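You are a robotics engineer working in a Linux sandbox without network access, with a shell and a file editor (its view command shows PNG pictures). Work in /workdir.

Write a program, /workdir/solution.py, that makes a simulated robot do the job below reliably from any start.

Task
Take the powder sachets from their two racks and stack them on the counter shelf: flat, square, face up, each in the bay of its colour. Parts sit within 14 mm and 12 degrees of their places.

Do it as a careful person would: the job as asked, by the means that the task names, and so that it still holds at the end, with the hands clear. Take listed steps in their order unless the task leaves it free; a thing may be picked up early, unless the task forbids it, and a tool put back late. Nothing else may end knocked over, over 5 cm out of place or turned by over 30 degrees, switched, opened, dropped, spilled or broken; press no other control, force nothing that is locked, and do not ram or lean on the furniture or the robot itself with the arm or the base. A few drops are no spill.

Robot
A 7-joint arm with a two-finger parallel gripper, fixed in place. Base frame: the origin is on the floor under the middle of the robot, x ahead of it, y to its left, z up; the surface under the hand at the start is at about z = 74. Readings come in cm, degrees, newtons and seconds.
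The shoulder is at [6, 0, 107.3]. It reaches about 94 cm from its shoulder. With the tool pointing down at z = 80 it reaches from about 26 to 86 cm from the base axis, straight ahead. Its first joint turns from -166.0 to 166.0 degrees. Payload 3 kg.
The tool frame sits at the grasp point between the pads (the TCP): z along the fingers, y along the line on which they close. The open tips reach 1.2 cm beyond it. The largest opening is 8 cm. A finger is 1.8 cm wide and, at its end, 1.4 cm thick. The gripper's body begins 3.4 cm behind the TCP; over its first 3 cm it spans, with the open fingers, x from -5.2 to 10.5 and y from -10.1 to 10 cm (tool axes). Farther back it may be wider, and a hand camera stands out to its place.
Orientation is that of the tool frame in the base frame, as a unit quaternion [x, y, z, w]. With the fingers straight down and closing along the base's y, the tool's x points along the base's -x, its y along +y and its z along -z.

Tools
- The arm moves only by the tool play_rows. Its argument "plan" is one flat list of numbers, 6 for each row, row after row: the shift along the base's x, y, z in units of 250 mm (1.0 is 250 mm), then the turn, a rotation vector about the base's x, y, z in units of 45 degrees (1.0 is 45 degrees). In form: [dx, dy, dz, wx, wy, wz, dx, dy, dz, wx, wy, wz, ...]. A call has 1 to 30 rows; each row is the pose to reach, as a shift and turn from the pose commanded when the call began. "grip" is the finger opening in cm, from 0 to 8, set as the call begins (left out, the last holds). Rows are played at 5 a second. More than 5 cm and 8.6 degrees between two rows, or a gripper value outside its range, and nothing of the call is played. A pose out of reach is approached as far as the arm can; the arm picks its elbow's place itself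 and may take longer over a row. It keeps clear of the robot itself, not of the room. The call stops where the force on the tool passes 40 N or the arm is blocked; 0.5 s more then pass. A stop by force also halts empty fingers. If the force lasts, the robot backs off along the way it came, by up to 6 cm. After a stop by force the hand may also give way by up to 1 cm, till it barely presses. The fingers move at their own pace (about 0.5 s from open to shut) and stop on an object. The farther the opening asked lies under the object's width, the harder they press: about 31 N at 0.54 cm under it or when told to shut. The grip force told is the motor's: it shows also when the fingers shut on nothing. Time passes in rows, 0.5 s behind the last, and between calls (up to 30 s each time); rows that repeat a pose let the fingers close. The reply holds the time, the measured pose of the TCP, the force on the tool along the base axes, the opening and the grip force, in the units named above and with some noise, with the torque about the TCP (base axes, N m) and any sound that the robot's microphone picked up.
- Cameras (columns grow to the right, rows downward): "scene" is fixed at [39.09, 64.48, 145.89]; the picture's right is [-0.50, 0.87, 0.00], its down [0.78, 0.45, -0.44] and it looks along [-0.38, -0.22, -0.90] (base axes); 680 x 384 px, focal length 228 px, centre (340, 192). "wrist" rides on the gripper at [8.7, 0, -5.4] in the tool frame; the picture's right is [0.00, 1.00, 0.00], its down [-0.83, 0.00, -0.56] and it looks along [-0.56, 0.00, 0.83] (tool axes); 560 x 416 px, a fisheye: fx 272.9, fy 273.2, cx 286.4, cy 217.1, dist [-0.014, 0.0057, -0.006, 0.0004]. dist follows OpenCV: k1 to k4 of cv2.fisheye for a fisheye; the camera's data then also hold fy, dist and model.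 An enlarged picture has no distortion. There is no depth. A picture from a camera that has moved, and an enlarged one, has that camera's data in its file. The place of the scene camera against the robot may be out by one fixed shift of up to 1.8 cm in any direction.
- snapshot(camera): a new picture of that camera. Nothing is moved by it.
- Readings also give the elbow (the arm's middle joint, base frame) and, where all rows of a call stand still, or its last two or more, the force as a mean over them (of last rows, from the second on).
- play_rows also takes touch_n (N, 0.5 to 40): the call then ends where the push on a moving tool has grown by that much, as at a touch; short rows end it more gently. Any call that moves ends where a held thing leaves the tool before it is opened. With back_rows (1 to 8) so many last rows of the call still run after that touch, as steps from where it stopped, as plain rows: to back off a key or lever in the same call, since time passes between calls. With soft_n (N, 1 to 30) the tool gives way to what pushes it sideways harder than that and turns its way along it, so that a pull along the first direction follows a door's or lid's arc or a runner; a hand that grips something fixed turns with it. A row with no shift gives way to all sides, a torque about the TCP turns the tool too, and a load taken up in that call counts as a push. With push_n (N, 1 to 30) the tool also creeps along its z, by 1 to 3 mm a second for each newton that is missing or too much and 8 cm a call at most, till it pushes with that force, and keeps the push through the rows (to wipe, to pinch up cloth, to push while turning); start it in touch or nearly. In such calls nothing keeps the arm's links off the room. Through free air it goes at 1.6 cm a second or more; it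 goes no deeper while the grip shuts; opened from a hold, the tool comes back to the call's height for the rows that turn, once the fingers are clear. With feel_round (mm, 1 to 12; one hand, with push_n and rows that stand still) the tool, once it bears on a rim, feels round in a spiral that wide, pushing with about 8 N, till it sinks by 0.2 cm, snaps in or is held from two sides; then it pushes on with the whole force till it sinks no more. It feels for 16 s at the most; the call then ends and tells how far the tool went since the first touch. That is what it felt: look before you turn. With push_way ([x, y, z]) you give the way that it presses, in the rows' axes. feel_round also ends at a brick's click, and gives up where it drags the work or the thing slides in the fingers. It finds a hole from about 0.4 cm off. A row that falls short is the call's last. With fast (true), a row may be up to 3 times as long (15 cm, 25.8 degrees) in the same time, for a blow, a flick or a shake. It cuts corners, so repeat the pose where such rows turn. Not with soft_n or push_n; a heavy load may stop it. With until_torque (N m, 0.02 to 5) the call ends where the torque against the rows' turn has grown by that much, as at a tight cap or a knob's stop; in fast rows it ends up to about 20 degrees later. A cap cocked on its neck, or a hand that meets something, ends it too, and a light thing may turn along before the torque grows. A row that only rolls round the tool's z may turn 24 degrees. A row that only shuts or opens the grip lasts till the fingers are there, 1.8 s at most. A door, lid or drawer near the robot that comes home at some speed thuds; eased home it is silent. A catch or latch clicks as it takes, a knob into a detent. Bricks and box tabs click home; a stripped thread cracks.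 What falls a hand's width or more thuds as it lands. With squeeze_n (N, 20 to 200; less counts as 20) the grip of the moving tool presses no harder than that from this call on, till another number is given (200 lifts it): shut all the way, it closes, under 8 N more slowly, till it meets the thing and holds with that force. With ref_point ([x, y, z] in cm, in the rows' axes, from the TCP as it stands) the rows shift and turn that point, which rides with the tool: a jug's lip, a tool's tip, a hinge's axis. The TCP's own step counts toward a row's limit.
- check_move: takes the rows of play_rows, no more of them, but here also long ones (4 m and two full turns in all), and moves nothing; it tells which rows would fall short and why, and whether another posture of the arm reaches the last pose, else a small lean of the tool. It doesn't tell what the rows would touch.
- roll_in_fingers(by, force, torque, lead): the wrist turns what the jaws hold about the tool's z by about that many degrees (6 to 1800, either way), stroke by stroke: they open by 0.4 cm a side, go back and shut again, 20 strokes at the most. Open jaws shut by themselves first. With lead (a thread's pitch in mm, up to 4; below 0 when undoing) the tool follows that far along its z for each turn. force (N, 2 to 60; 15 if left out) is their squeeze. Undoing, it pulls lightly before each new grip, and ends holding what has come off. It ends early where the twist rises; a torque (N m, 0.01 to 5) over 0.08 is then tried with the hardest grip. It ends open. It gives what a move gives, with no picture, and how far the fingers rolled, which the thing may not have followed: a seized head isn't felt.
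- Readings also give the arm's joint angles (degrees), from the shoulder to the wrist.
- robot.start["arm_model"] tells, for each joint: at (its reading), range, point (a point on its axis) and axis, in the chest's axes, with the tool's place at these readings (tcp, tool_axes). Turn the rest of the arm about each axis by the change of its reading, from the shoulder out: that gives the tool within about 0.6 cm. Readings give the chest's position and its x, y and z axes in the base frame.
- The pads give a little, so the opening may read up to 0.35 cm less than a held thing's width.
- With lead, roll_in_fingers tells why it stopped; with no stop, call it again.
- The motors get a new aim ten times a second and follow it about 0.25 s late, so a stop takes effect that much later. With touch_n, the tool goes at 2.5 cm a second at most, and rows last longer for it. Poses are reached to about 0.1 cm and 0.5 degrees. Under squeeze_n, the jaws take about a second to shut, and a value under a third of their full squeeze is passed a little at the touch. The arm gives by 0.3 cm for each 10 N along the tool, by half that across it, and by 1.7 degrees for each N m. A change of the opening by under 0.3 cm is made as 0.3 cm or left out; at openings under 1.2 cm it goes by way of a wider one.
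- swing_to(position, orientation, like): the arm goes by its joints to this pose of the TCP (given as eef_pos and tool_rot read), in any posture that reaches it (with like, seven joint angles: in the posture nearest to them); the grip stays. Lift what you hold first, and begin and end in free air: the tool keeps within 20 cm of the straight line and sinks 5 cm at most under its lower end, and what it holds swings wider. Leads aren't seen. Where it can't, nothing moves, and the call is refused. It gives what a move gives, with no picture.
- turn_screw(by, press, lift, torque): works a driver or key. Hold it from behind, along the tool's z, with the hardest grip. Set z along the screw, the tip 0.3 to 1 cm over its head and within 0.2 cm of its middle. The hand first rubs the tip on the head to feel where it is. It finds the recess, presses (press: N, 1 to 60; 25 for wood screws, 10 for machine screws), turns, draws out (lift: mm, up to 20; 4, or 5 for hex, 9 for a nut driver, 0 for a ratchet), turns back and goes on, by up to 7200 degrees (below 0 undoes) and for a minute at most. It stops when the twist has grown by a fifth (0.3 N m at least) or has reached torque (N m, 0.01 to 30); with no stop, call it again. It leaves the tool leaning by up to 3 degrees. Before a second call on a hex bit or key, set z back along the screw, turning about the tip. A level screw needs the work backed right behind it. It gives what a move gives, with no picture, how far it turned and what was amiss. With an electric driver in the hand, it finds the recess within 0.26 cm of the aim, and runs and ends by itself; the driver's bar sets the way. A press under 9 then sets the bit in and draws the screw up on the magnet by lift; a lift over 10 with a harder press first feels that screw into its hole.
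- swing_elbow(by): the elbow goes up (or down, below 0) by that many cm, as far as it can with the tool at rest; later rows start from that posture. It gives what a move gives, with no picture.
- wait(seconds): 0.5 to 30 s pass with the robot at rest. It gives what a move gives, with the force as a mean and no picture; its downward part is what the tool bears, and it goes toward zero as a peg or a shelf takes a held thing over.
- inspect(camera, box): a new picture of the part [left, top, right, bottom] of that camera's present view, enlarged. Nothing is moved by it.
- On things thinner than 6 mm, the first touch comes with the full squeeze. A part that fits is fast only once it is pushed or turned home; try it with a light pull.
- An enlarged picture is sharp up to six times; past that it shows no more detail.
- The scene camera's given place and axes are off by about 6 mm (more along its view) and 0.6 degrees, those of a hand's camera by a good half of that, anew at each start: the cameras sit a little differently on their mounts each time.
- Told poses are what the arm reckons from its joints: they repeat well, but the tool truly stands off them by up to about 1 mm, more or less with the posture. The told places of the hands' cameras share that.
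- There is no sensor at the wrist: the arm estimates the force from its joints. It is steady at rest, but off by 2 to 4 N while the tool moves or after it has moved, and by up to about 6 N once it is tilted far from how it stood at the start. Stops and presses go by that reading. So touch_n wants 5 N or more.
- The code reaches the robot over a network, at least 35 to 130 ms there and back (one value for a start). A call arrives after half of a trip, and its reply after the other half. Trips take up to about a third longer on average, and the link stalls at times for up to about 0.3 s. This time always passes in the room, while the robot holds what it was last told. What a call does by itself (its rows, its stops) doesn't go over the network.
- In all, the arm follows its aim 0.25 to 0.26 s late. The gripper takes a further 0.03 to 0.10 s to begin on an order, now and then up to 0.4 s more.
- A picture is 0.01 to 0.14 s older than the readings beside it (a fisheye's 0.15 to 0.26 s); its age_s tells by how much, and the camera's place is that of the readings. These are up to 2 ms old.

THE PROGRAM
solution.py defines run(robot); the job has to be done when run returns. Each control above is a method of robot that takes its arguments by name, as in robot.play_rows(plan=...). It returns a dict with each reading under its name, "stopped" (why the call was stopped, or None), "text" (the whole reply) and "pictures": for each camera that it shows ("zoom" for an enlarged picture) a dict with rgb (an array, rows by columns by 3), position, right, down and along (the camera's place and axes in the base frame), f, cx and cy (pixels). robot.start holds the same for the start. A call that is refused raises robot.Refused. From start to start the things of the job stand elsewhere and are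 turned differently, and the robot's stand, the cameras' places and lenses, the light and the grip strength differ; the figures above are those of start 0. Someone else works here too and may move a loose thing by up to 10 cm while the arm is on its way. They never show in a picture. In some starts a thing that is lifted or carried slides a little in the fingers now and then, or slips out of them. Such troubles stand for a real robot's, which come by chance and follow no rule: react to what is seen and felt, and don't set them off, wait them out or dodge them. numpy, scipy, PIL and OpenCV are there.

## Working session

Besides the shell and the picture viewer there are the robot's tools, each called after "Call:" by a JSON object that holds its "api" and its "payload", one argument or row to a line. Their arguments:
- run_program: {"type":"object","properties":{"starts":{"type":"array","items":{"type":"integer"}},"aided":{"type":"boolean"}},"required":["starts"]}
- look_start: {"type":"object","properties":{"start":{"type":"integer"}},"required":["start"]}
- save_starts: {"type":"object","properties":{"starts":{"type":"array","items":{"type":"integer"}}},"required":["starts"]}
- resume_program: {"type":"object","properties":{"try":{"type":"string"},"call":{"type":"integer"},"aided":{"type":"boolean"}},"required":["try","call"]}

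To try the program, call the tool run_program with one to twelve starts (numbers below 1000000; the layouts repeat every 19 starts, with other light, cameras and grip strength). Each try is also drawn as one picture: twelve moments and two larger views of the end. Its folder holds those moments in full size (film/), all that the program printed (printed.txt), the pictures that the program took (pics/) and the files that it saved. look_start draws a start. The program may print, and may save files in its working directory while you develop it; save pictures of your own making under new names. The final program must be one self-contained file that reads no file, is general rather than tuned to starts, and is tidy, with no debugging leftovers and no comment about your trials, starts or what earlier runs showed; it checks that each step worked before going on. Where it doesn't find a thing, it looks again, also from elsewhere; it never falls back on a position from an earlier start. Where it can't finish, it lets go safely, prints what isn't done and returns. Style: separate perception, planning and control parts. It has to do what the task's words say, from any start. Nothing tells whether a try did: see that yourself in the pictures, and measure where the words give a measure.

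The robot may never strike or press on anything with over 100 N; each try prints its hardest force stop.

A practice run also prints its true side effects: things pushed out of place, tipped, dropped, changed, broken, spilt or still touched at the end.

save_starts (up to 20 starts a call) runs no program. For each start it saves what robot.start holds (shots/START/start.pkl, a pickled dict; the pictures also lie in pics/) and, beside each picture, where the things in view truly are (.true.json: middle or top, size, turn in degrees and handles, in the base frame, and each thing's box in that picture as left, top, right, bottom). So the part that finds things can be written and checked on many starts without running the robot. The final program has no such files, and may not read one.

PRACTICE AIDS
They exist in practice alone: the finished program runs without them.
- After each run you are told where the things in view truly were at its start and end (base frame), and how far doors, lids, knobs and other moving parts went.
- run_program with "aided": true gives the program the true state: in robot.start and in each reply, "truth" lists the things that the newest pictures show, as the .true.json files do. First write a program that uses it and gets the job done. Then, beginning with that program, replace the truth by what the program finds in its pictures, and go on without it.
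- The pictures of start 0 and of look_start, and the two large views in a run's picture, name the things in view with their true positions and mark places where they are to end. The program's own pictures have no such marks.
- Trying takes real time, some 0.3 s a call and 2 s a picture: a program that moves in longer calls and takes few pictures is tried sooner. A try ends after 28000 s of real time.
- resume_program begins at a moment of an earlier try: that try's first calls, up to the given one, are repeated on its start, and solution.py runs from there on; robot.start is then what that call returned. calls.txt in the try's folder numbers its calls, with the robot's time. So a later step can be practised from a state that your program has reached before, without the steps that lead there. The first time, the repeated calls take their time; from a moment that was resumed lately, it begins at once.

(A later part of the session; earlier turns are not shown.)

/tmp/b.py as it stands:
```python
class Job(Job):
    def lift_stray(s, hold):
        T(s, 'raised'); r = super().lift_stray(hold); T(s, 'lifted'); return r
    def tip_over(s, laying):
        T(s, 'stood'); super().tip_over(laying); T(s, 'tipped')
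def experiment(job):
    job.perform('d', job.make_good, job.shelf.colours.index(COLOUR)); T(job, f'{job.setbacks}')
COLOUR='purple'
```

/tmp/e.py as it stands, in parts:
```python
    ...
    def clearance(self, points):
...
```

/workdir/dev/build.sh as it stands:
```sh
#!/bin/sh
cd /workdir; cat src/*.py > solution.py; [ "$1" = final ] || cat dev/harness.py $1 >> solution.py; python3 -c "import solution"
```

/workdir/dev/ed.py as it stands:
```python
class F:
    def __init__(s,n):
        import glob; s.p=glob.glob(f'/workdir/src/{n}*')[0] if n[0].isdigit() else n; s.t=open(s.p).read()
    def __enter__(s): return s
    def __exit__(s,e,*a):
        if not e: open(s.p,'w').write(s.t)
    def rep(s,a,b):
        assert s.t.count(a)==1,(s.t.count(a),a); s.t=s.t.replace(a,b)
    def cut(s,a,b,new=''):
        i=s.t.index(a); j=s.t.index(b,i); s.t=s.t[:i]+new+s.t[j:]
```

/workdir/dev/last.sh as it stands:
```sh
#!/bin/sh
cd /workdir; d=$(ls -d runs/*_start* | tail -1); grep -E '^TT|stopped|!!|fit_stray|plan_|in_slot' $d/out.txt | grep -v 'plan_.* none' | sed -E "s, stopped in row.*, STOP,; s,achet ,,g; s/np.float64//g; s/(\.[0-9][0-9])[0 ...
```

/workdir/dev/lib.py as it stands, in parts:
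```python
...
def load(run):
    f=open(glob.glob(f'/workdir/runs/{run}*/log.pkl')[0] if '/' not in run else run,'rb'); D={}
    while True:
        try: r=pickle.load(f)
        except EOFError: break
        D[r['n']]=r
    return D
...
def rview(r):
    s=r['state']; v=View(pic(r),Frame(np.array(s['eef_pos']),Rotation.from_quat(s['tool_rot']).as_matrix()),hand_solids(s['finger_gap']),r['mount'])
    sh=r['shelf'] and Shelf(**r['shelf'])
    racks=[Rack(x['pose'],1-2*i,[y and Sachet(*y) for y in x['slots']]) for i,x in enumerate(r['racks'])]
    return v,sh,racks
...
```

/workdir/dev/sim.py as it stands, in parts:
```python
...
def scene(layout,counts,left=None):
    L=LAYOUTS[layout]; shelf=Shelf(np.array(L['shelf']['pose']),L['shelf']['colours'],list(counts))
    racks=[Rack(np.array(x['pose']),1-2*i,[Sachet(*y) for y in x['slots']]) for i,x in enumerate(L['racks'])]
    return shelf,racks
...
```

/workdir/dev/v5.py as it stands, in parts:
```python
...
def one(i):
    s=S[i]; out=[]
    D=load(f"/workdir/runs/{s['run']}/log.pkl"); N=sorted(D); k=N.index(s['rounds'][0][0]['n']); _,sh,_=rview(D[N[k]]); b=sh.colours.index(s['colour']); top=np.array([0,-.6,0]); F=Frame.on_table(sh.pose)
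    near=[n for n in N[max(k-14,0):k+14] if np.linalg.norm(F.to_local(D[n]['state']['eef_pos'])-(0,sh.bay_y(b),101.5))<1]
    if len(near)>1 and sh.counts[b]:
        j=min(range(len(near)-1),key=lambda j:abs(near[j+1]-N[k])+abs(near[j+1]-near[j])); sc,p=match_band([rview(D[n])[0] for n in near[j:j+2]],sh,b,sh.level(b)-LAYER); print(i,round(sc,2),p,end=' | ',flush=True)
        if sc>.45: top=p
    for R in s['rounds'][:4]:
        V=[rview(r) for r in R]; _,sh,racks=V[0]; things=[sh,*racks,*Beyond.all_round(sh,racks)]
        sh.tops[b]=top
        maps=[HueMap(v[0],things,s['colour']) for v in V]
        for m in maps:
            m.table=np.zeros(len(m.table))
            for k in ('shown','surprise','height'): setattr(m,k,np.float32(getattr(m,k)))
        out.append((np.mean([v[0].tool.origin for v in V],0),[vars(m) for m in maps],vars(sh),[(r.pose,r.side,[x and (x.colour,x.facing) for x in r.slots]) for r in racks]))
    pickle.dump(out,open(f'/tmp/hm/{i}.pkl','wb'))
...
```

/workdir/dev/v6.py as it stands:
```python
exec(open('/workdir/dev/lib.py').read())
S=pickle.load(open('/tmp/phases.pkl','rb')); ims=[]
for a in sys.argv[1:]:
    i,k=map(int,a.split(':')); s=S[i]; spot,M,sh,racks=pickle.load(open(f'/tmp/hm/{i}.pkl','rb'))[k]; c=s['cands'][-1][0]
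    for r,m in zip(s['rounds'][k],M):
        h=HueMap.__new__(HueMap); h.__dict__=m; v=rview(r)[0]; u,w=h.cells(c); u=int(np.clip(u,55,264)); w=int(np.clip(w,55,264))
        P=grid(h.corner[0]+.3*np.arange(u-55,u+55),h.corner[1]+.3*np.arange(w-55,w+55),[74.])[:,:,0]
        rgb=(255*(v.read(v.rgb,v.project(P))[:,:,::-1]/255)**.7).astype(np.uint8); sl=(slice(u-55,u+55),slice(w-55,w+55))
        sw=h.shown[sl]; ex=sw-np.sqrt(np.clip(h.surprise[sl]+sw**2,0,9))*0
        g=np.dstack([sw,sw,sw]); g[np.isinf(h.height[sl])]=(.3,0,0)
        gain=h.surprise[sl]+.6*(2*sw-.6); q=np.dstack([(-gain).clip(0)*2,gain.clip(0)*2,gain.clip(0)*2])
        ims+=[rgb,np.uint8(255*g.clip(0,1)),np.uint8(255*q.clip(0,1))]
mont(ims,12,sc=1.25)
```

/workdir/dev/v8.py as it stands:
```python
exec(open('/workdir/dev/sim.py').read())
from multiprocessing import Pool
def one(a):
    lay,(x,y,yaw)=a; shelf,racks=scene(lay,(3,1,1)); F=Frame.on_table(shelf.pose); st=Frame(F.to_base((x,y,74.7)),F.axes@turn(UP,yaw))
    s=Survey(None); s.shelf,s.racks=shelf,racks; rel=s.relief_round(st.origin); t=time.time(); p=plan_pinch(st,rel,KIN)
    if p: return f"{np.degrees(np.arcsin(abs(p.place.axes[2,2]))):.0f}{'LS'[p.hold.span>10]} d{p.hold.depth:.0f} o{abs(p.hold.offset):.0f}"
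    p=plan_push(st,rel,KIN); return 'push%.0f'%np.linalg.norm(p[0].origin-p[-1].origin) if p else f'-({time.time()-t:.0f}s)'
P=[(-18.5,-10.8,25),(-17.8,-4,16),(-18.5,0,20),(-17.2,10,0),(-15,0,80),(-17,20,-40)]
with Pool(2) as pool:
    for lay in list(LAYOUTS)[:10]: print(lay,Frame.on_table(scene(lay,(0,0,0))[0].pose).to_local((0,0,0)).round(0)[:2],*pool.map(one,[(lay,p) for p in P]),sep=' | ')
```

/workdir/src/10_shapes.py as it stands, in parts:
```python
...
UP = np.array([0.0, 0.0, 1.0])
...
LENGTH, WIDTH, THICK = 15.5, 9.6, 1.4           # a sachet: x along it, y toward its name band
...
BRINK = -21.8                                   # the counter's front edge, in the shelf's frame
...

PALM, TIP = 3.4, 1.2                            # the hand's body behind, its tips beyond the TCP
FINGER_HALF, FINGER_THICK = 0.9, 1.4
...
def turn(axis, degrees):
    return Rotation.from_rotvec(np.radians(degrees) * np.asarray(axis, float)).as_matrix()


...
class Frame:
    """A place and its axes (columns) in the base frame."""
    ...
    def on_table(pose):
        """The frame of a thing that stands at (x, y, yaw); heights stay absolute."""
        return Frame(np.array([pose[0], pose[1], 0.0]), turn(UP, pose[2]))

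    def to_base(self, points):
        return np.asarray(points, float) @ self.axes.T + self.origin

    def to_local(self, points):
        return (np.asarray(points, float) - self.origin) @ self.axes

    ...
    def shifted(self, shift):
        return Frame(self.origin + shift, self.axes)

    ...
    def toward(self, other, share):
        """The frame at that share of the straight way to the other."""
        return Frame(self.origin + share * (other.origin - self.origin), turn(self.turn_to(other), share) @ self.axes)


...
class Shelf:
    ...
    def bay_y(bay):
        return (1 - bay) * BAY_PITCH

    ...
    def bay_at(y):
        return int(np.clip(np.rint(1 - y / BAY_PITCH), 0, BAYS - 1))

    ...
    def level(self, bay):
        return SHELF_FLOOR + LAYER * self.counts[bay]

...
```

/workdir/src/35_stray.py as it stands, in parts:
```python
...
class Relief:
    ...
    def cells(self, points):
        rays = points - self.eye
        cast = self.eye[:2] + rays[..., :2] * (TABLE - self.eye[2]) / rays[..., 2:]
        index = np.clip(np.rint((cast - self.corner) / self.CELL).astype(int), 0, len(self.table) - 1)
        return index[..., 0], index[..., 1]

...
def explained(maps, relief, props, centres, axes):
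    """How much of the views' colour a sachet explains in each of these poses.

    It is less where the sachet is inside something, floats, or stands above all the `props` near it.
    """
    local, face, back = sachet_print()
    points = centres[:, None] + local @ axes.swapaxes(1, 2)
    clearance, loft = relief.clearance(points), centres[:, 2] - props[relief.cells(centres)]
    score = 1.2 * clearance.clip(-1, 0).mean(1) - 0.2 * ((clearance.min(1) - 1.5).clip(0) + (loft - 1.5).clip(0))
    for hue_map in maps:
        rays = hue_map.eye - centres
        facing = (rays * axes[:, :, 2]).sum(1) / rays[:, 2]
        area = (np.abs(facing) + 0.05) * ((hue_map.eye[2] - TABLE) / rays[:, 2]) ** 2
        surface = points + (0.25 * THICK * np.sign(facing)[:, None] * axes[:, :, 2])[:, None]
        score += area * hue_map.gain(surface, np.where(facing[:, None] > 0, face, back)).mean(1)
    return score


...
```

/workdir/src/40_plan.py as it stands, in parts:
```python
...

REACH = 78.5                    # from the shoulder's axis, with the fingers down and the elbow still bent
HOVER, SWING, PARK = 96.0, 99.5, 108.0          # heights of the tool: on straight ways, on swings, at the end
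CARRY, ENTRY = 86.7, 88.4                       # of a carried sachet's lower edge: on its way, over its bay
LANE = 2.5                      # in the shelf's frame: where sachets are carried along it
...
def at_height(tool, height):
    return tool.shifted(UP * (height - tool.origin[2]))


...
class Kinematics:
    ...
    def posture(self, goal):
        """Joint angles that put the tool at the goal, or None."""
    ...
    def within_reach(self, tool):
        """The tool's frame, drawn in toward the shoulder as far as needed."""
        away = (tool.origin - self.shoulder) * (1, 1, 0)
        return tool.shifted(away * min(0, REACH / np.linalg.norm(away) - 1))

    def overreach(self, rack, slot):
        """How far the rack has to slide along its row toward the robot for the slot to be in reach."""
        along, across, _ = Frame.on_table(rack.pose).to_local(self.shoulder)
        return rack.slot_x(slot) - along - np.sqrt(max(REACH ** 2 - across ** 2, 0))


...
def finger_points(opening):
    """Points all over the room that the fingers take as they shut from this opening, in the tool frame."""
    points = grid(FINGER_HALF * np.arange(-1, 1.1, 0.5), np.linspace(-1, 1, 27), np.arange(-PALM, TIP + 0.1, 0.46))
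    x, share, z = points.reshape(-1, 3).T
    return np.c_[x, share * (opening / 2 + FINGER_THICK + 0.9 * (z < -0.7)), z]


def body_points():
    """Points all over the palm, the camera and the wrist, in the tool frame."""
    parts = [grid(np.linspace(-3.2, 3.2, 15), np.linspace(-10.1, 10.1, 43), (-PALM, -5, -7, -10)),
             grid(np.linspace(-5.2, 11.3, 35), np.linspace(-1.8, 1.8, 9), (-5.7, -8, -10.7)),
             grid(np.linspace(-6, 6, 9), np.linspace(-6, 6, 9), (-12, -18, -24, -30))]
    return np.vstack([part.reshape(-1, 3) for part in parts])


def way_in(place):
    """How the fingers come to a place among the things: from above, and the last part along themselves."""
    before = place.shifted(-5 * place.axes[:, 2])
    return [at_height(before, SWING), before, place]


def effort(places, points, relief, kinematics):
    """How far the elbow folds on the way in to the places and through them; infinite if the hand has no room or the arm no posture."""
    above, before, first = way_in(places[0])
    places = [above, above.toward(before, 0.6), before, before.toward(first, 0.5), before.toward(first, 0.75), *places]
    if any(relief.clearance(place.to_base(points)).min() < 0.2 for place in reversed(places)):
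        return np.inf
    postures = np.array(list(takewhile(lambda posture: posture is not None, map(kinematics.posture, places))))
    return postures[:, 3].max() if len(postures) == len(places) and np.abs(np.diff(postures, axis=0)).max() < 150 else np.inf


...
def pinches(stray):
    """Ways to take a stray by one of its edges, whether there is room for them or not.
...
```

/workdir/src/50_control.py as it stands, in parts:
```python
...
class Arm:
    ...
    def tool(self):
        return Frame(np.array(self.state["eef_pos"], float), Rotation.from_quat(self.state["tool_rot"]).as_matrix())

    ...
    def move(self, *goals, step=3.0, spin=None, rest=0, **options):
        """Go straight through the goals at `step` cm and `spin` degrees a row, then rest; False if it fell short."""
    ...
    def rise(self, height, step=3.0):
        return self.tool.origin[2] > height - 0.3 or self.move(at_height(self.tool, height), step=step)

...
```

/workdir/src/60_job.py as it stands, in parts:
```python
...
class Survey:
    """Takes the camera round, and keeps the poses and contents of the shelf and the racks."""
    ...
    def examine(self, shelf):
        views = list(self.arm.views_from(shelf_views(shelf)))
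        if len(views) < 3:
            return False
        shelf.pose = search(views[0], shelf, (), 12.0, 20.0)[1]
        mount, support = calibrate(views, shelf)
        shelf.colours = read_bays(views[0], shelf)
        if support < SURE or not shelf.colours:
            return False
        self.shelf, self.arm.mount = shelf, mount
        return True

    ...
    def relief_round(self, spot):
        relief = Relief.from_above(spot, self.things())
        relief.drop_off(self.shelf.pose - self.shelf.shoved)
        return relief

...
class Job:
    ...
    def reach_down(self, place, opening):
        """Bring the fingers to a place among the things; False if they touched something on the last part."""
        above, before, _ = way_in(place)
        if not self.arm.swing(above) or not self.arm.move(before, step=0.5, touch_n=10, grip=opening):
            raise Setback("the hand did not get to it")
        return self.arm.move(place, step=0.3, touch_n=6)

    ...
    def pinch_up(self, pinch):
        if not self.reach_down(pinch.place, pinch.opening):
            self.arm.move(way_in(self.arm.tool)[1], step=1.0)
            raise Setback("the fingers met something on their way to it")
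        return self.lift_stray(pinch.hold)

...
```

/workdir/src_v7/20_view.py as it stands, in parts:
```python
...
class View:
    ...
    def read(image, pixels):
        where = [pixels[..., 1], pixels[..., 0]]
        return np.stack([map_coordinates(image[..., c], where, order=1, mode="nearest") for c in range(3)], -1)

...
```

```bash
cd /workdir; export OMP_NUM_THREADS=1 OPENBLAS_NUM_THREADS=1; cat > dev/v9.py <<'EOF'
exec(open('/workdir/dev/sim.py').read())
from collections import Counter
print(KIN.low,KIN.high)
for lay,(x,y,yaw) in ((8,(-18.73,-.44,20.3)),(8,(-18.73,-14,20.3)),(12,(-18.5,0,20)),(10,(-17.2,10,0))):
    shelf,racks=scene(lay,(6,2,1)); F=Frame.on_table(shelf.pose); st=Frame(F.to_base((x,y,74.7)),F.axes@turn(UP,yaw))
    s=Survey(None); s.shelf,s.racks=shelf,racks; rel=s.relief_round(st.origin); C=Counter(); body=body_points()
    for p in pinches(st):
        pts=np.vstack([finger_points(p.opening),body]); a,b,f=way_in(p.place); why='ok'
        for q in (f,b.toward(f,.75),b.toward(f,.5),b,a.toward(b,.6),a):
            P=q.to_base(pts); c=rel.clearance(P)
            if c.min()<.2: l=F.to_local(P[c.argmin()]); why='stand' if l[0]<BRINK-.3 else 'counter' if rel.height[rel.cells(P[c.argmin()])]<74.2 else 'thing'; break
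        else:
            Q=[KIN.posture(q) for q in (a,b,f)]
            if any(q is None for q in Q): why='reach'+''.join('abf'[i] for i in range(3) if Q[i] is None)
        C[why,'LS'[p.hold.span>10]]+=1
    print(lay,x,y,yaw,dict(C))
EOF
python3 dev/v9.py
```

```text
[-158.  -93. -158.   12. -158.  -27. -203.] [158.  93. 158. 168. 158. 173. 113.]
8 -18.73 -0.44 20.3 {('counter', 'S'): 82, ('stand', 'S'): 90, ('reachabf', 'S'): 19, ('reachaf', 'S'): 7, ('thing', 'S'): 198, ('thing', 'L'): 104, ('counter', 'L'): 248, ('stand', 'L'): 40, ('ok', 'L'): 4}
8 -18.73 -14 20.3 {('counter', 'S'): 88, ('reachabf', 'S'): 53, ('reacha', 'S'): 55, ('reachab', 'S'): 2, ('thing', 'S'): 198, ('thing', 'L'): 194, ('counter', 'L'): 158, ('reacha', 'L'): 44}
12 -18.5 0 20 {('stand', 'S'): 196, ('counter', 'S'): 2, ('thing', 'S'): 198, ('thing', 'L'): 106, ('counter', 'L'): 234, ('stand', 'L'): 56}
10 -17.2 10 0 {('counter', 'S'): 162, ('reachf', 'S'): 10, ('reachaf', 'S'): 8, ('reachabf', 'S'): 10, ('reachbf', 'S'): 8, ('thing', 'S'): 198, ('thing', 'L'): 145, ('counter', 'L'): 243, ('stand', 'L'): 8}
```

```bash
cd /workdir; export OMP_NUM_THREADS=1 OPENBLAS_NUM_THREADS=1; cat > /tmp/e.py <<'EOF'
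exec(open('dev/ed.py').read())
with F('10') as f:
    f.rep("PALM, TIP = 3.4, 1.2                            # the hand's body behind, its tips beyond the TCP","PALM, WRIST, TIP = 3.4, 21.0, 1.2               # the hand's body and wrist behind, its tips beyond the TCP")
with F('40') as f:
    f.rep("REACH = 78.5                    # from the shoulder's axis, with the fingers down and the elbow still bent\n",
"REACH = 78.5                    # from the shoulder's axis, with the fingers down and the elbow still bent\nNEAREST = 31.0                  # that the raised wrist comes to that axis\n")
    f.cut('        """The tool\'s frame, drawn in','    def overreach','''        """The raised tool's frame, moved in toward the shoulder or out from it as far as needed."""
        away, wrist = (tool.to_base([(0, 0, 0), (0, 0, -WRIST)]) - self.shoulder) * (1, 1, 0)
        shift = min(0, REACH - np.linalg.norm(away)) + max(0, NEAREST - np.linalg.norm(wrist))
        return tool.shifted(shift * away / np.linalg.norm(away))

''')
    f.cut("def way_in","    if any(relief",'''def backed_off(tool):
    return tool.shifted(-5 * tool.axes[:, 2])


def way_in(place, kinematics):
    """How the fingers come to a place among the things: from above, and the last part along themselves."""
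    return kinematics.within_reach(at_height(backed_off(place), SWING)), backed_off(place)


def passable(places, points, relief, kinematics):
    """Whether the hand has room, and the arm postures, on the way in to the places and through them."""
    above, before = way_in(places[0], kinematics)
    places = [*(above.toward(before, share) for share in (0, 0.4, 0.7, 0.85)),
              *(before.toward(places[0], share) for share in (0, 0.5, 0.75)), *places]
''')
    f.rep("        return np.inf\n    postures","        return False\n    postures")
    f.rep("    return postures[:, 3].max() if len(postures) == len(places) and np.abs(np.diff(postures, axis=0)).max() < 150 else np.inf","    return len(postures) == len(places) and np.abs(np.diff(postures, axis=0)).max() < 150")
    import re
    f.t=re.sub(r"effort\((.*)\) < np.inf",r"passable(\1)",f.t)
with F('50') as f:
    f.rep("        return self.tool.origin[2] > height - 0.3 or self.move(at_height(self.tool, height), step=step)",
"""        low = self.tool.origin[2] < height - 0.3
        return not low or self.move(self.kinematics.within_reach(at_height(self.tool, height)), step=step)""")
with F('60') as f:
    f.rep("above, before, _ = way_in(place)","above, before = way_in(place, self.arm.kinematics)")
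    f.rep("way_in(self.arm.tool)[1]","backed_off(self.arm.tool)")
with F('35') as f:
    f.rep("    clearance, loft = relief.clearance(points), centres[:, 2] - props[relief.cells(centres)]\n",
"    clearance = relief.clearance(points) - 0.4 * THICK * axes[:, 2:, 2] ** 8\n    loft = centres[:, 2] - props[relief.cells(centres)]\n")
EOF
python3 /tmp/e.py; grep -n "effort" src/*.py; dev/build.sh; sed -i 's/P=\[(-18.5,-10.8,25)/P=[(-18.7,-.44,20.3),(-18.5,-10.8,25)/; s/,(-18.5,0,20)//; s/,(-15,0,80)//' dev/v8.py; python3 dev/v8.py
```

```text
10 | [-62.  -4.] | 45L d2 o5 | 45S d2 o1 | 45L d1 o5 | -(20s) | -(1s)
11 | [-57.  21.] | 45S d2 o0 | 45S d2 o1 | 45S d1 o0 | push10 | -(1s)
4 | [-52.  -4.] | -(10s) | -(3s) | push7 | -(9s) | 45S d1 o3
6 | [-52.  11.] | push17 | 45S d2 o1 | -(30s) | -(5s) | 45S d1 o3
8 | [-57.   1.] | 62L d1 o5 | push13 | push4 | push5 | 45S d1 o3
9 | [-67.  -4.] | 45L d2 o5 | 45L d2 o5 | 45L d1 o5 | push11 | 45S d1 o4
0 | [-57.  11.] | push11 | 45S d2 o1 | 55S d1 o4 | push14 | 45S d1 o3
12 | [-47.  -9.] | -(3s) | -(2s) | -(4s) | -(8s) | 45S d1 o3
14 | [-56.   6.] | 55S d1 o2 | 55S d1 o0 | 55S d1 o1 | push10 | 45S d1 o3
16 | [-57.   6.] | 55S d1 o1 | 55S d1 o0 | 55S d1 o1 | -(13s) | -(1s)
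```

```bash
cd /workdir; python3 dev/mkres.py 056_start8 584 /tmp/b.py
```

```text
(no output)
```

Call:
{"api": "resume_program", "payload": {
  "try": "056_start8",
  "call": 584,
  "aided": true
}}

```text
start 8: the program ran to its end; ended at 1736 s after 267 calls; force stops 0; side effects: none; picture: runs/058_start8/film.png
truly, at the start (base frame, cm): washing powder sachet middle [4.6, 53.6, 79.3], turned 0.0 degrees; washing powder sachet middle [7.3, 55.9, 79.3], turned 0.0 degrees; washing powder sachet middle [9.9, 58.2, 79.3], turned 0.0 degrees; washing powder sachet middle [12.6, 60.4, 79.3], turned 0.0 degrees; washing powder sachet middle [15.3, 62.7, 79.3], turned 0.0 degrees; washing powder sachet middle [17.9, 65.0, 79.3], turned 0.0 degrees; washing powder sachet middle [20.6, 67.3, 79.3], turned 0.0 degrees; washing powder sachet middle [23.2, 69.5, 79.3], turned 0.0 degrees; washing powder sachet middle [25.9, 71.8, 79.3], turned 0.0 degrees; washing powder sachet middle [54.1, 2.5, 79.3], turned 0.0 degrees; washing powder sachet middle [56.4, 5.2, 79.3], turned 0.0 degrees; washing powder sachet middle [58.6, 7.9, 79.3], turned 0.0 degrees; washing powder sachet middle [60.8, 10.6, 79.3], turned 0.0 degrees; washing powder sachet middle [63.0, 13.4, 79.3], turned 0.0 degrees; washing powder sachet middle [65.3, 16.1, 79.3], turned 0.0 degrees; washing powder sachet middle [67.5, 18.8, 79.3], turned 0.0 degrees
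truly, at the end (base frame, cm): washing powder sachet middle [32.8, 47.3, 78.4], turned -44.0 degrees; washing powder sachet middle [41.3, 40.2, 78.4], turned 136.0 degrees; washing powder sachet middle [10.0, 58.2, 79.3], turned -106.0 degrees; washing powder sachet middle [40.2, 39.9, 77.0], turned -45.0 degrees; washing powder sachet middle [17.9, 65.0, 79.3], turned -106.0 degrees; washing powder sachet middle [23.3, 69.6, 79.3], turned -107.0 degrees; washing powder sachet middle [54.2, 2.5, 79.3], turned 81.0 degrees; washing powder sachet middle [33.1, 47.5, 82.8], turned -45.0 degrees; washing powder sachet middle [58.7, 7.9, 79.3], turned 81.0 degrees; washing powder sachet middle [32.9, 47.3, 81.3], turned -45.0 degrees; washing powder sachet middle [63.1, 13.3, 79.3], turned 81.0 degrees; washing powder sachet middle [65.6, 15.8, 79.3], turned 81.0 degrees; washing powder sachet middle [50.1, 30.7, 75.5], turned -45.0 degrees; washing powder sachet middle [70.1, 21.2, 79.3], turned 81.0 degrees; washing powder sachet middle [33.4, 48.0, 79.9], turned -44.0 degrees; counter shelf middle [41.0, 39.4, 79.5], turned -45.0 degrees
```

```bash
cd /workdir; dev/last.sh
```

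```text
fit 4 0.98 [-18.55 -0.43 74.66] 19.57 1.05 down
fit 8 2.22 [-18.71 -0.47 74.59] 20.01 0.40 down
plan_pinch ((1.0), span=9.6, depth=2.0, offset=(-3.27), doubt=1.0) 7.2 8.80 z [ 0.24 -0.66 -0.71] [-23.2 2.4 74.3]
plan_push [-16.4 -6.8 75.4] [-17.7 -3.4 75.4]
fit 4 1.25 [-19.69 1.92 74.62] 19.98 0.51 down
plan_pinch ((1.0), span=9.6, depth=2.0, offset=(-3.27), doubt=1.0) 7.2 8.80 z [ 0.24 -0.66 -0.71] [-23.5 2.9 74.4]
TT raised [-23.6 3. 74.4] F [-0.2 -0.1 1.5] [-19.67 1.96 74.7 ] y20 t180 [74.0, 75.4] | [-16.71 -35.46 79.3 ] y-54 t90 [74.5, 84.1] | [ 0.22 11.32 82.8 ] y180 t0 [82.0, 8
TT lifted [-23.6 3. 97.2] F [-0.8 0.9 0.3] [-20.45 4.15 95.9 ] y139 t90 [91.0, 100.7] | [-16.71 -35.46 79.3 ] y-54 t90 [74.5, 84.1] | [ 0.22 11.32 82.8 ] y180 t0 [82.0, 8
TT stood [ 3.2 -1.9 84.7] F [ 0.1 -0. 0.2] [-0.1 -2.17 83.4 ] y-2 t75 [78.5, 88.3] | [-16.91 -35.3 79.3 ] y-55 t90 [74.5, 84.1] | [ 0.39 11.34 82.8 ] y179 t0 [82.0, 83.5]
TT tipped [ 3.3 1.3 83.5] F [-0.8 -1.5 -0.4] [-0.59 -2.09 79.9 ] y-1 t43 [76.1, 83.7] | [-16.91 -35.3 79.3 ] y-55 t90 [74.5, 84.1] | [ 0.39 11.34 82.8 ] y179 t0 [82.0, 83
fit 4 0.10 [-0.55 -3.23 80.39] 0.86 64.06 up
fit 8 0.18 [-0.84 -3.2 79.91] 0.22 65.40 up
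fit 4 0.87 [ 1.01 -4.57 85.68] -21.05 76.29 down
fit 8 0.76 [-0.01 -3.92 82.15] -2.09 68.88 down
plan_pinch ((1.0), span=9.6, depth=2.0, offset=(0.0), doubt=1.0) 4.0 4.05 z [ 0.09 -0.37 -0.93] [-0.3 -2.9 84.7]
 #718 play_ 1461.0 [42.27, 37.47, 85.85] F [-0.7, -0.2, 0.8] g 3.91 0.1 q [35, 17, 14, 132, -47, 37, 47] STOP
!! SETBACK the fingers met something on their way to it
fit 4 0.12 [-0.48 -3.51 79.58] -0.73 80.11 up
fit 8 0.15 [-0.5 -4.15 79.65] -3.79 75.86 down
fit 4 0.95 [-0.38 -2.89 83.5 ] -4.79 72.29 down
fit 8 0.85 [-0.35 -4.35 81.78] 0.71 74.48 down
plan_pinch ((1.0), span=9.6, depth=2.0, offset=(0.0), doubt=1.0) 4.0 3.98 z [ 0.2 -0.27 -0.94] [-0.9 -3.6 84.4]
TT raised [-0.9 -3.6 84.5] F [0.6 0.4 0.4] [-0.73 -4.05 79.4 ] y-0 t73 [74.6, 84.2] | [-16.69 -35.49 79.3 ] y-54 t90 [74.5, 84.1] | [ 0.22 11.29 82.8 ] y180 t0 [82.0, 83.
TT lifted [-0.9 -3.5 96. ] F [ 0.6 -0.1 -0.7] [-1.71 -3.06 91.1 ] y-117 t96 [84.7, 97.4] | [-16.69 -35.49 79.3 ] y-54 t90 [74.5, 84.1] | [ 0.22 11.29 82.8 ] y180 t0 [82.0
 #787 play_ 1606.6 [41.4, 38.62, 90.19] F [-0.1, 0.5, 0.2] g 1.07 16.8 q [34, 12, 17, 130, -30, 43, -152] STOP
TT stood [-0.1 -0.9 90.2] F [0.3 0.4 0.2] [ 2.37 -2.41 85.9 ] y64 t109 [77.4, 94.3] | [-17.05 -35.34 79.3 ] y-55 t90 [74.5, 84.1] | [ 0.42 11.19 82.8 ] y179 t0 [82.0, 83.
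TT tipped [ 0.2 1.5 84.4] F [-2.1 0.9 21.1] [-2.35 -1.01 81.4 ] y88 t126 [74.4, 88.4] | [-17.05 -35.34 79.3 ] y-55 t90 [74.5, 84.1] | [ 0.42 11.19 82.8 ] y179 t0 [82.0, 8
fit 4 0.43 [-1.98 -2.58 82.91] 76.72 73.37 down
fit 8 0.92 [-2.12 -2.81 82.94] 75.24 71.79 down
plan_pinch ((1.0), span=15.5, depth=2.0, offset=(0.0), doubt=1.0) 4.0 4.95 z [-0.08 -0.31 -0.95] [-1.6 -1. 88.4]
TT raised [-1.7 -1. 88.3] F [-0.1 0.2 1. ] [-2.4 -2.88 82.6 ] y87 t109 [74.6, 90.5] | [-17.17 -35.25 79.3 ] y-55 t90 [74.5, 84.1] | [ 0.22 11.31 82.8 ] y179 t0 [82.0, 83.
TT lifted [ -1.7 -1. 101.9] F [-0.6 -0.3 -1. ] [-1.89 -0.98 95.7 ] y89 t91 [87.9, 103.5] | [-17.17 -35.25 79.3 ] y-55 t90 [74.5, 84.1] | [ 0.22 11.31 82.8 ] y179 t0 [82.0
 #837 play_ 1714.3 [41.57, 39.78, 91.01] F [0.0, -1.8, 3.0] g 1.26 18.0 q [42, 8, 6, 141, -4, 14, 95] STOP
TT stood [ 0.5 0. 91. ] F [-1.3 -1.3 3. ] [ 2.34 0.36 85.1 ] y1 t74 [77.4, 92.8] | [-17.32 -35.05 79.3 ] y-55 t90 [74.5, 84.1] | [ 0.14 11.49 82.8 ] y179 t0 [82.0, 83.5] 
TT tipped [-3.5 -0. 86.5] F [ 0.5 -0.9 0.4] [-17.32 -35.05 79.3 ] y-55 t90 [74.5, 84.1] | [ 0.14 11.49 82.8 ] y179 t0 [82.0, 83.5] | [-10.31 -34.5 79.3 ] y-55 t90 [74.5, 
TT {} [ 0.1 -0.2 101.5] F [ 0.6 -0.6 -0.3] [-17.2 -35.26 79.3 ] y-55 t90 [74.5, 84.1] | [ 0.19 11.3 82.8 ] y179 t0 [82.0, 83.5] | [-10.19 -34.7 79.3 ] y-55 t90 [74.5, 84.
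```

```bash
cd /workdir; export OMP_NUM_THREADS=1 OPENBLAS_NUM_THREADS=1; cat > dev/v10.py <<'EOF'
# append the phases of a run (chains restart where a fit has 4 views) to the test set
exec(open('/workdir/dev/lib.py').read())
import re
S=pickle.load(open('/tmp/phases.pkl','rb')); n0=len(S); col=sys.argv[1]
for d in sorted(sum((glob.glob(f'/workdir/runs/{r}_start*') for r in sys.argv[2:]),[])):
    D=load(d+'/log.pkl'); pics=[]; new=[]; last=0
    for l in open(d+'/out.txt'):
        m=re.match(r'\s+#(\d+) pic',l)
        if m: pics.append(int(m[1]))
        if l.startswith('DROP'): col=l.split()[1]
        if l.startswith('fit_stray'):
            k=int(l.split()[1])
            if k<=4: new.append(dict(run=d[14:],colour=col,rounds=[])); last=0
            new[-1]['rounds'].append([D[n] for n in pics[last-k:]] if k>last else new[-1]['rounds'][-1][:0]); last=k
    for s in new:
        s['rounds']=[r for r in s['rounds'] if r]; R=[r for x in s['rounds'] for r in x]; v,sh,racks=rview(R[0]); F=Frame.on_table(sh.pose); C=[]
        for t in (t for r in R for t in r['truth'] if 'powder' in t['name']):
            c=np.array(t['centre']); l=F.to_local(c); b=sh.bay_at(l[1]); tilt=min(t['tilt'],180-t['tilt'])
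            stacked=abs(l[0])<3 and abs(l[1]-sh.bay_y(b))<2 and l[2]<sh.level(b) and tilt<6
            def slot(k):
                q=Frame.on_table(k.pose).to_local(c); i=int(round(q[0]/3.5+4)); return 0<=i<9 and abs(q[1])<3 and abs(q[2]-79.3)<.3 and tilt>80 and k.slots[i]
            if not stacked and not any(slot(k) for k in racks) and all(np.linalg.norm(c-x[0])>.6 for x in C): C.append((c,tilt,t['yaw']))
        s['cands']=C; S.append(s)
pickle.dump(S,open('/tmp/phases.pkl','wb')); print(list(range(n0,len(S))))
EOF
N=$(python3 dev/v10.py purple 058); echo $N; sed -i 's/top=np.array(\[0,-.6,0\])/top=sh.tops[b] if i>94 else np.array([0,-.6,0])/; s/if len(near)>1 and sh.counts\[b\]:/if len(near)>1 and sh.counts[b] and i<95:/' dev/v5.py; python3 dev/v5.py "$N"; python3 dev/v6.py 97:0 97:1 98:0 98:1
```

```text
[95, 96, 97, 98, 99, 100, 101]
```

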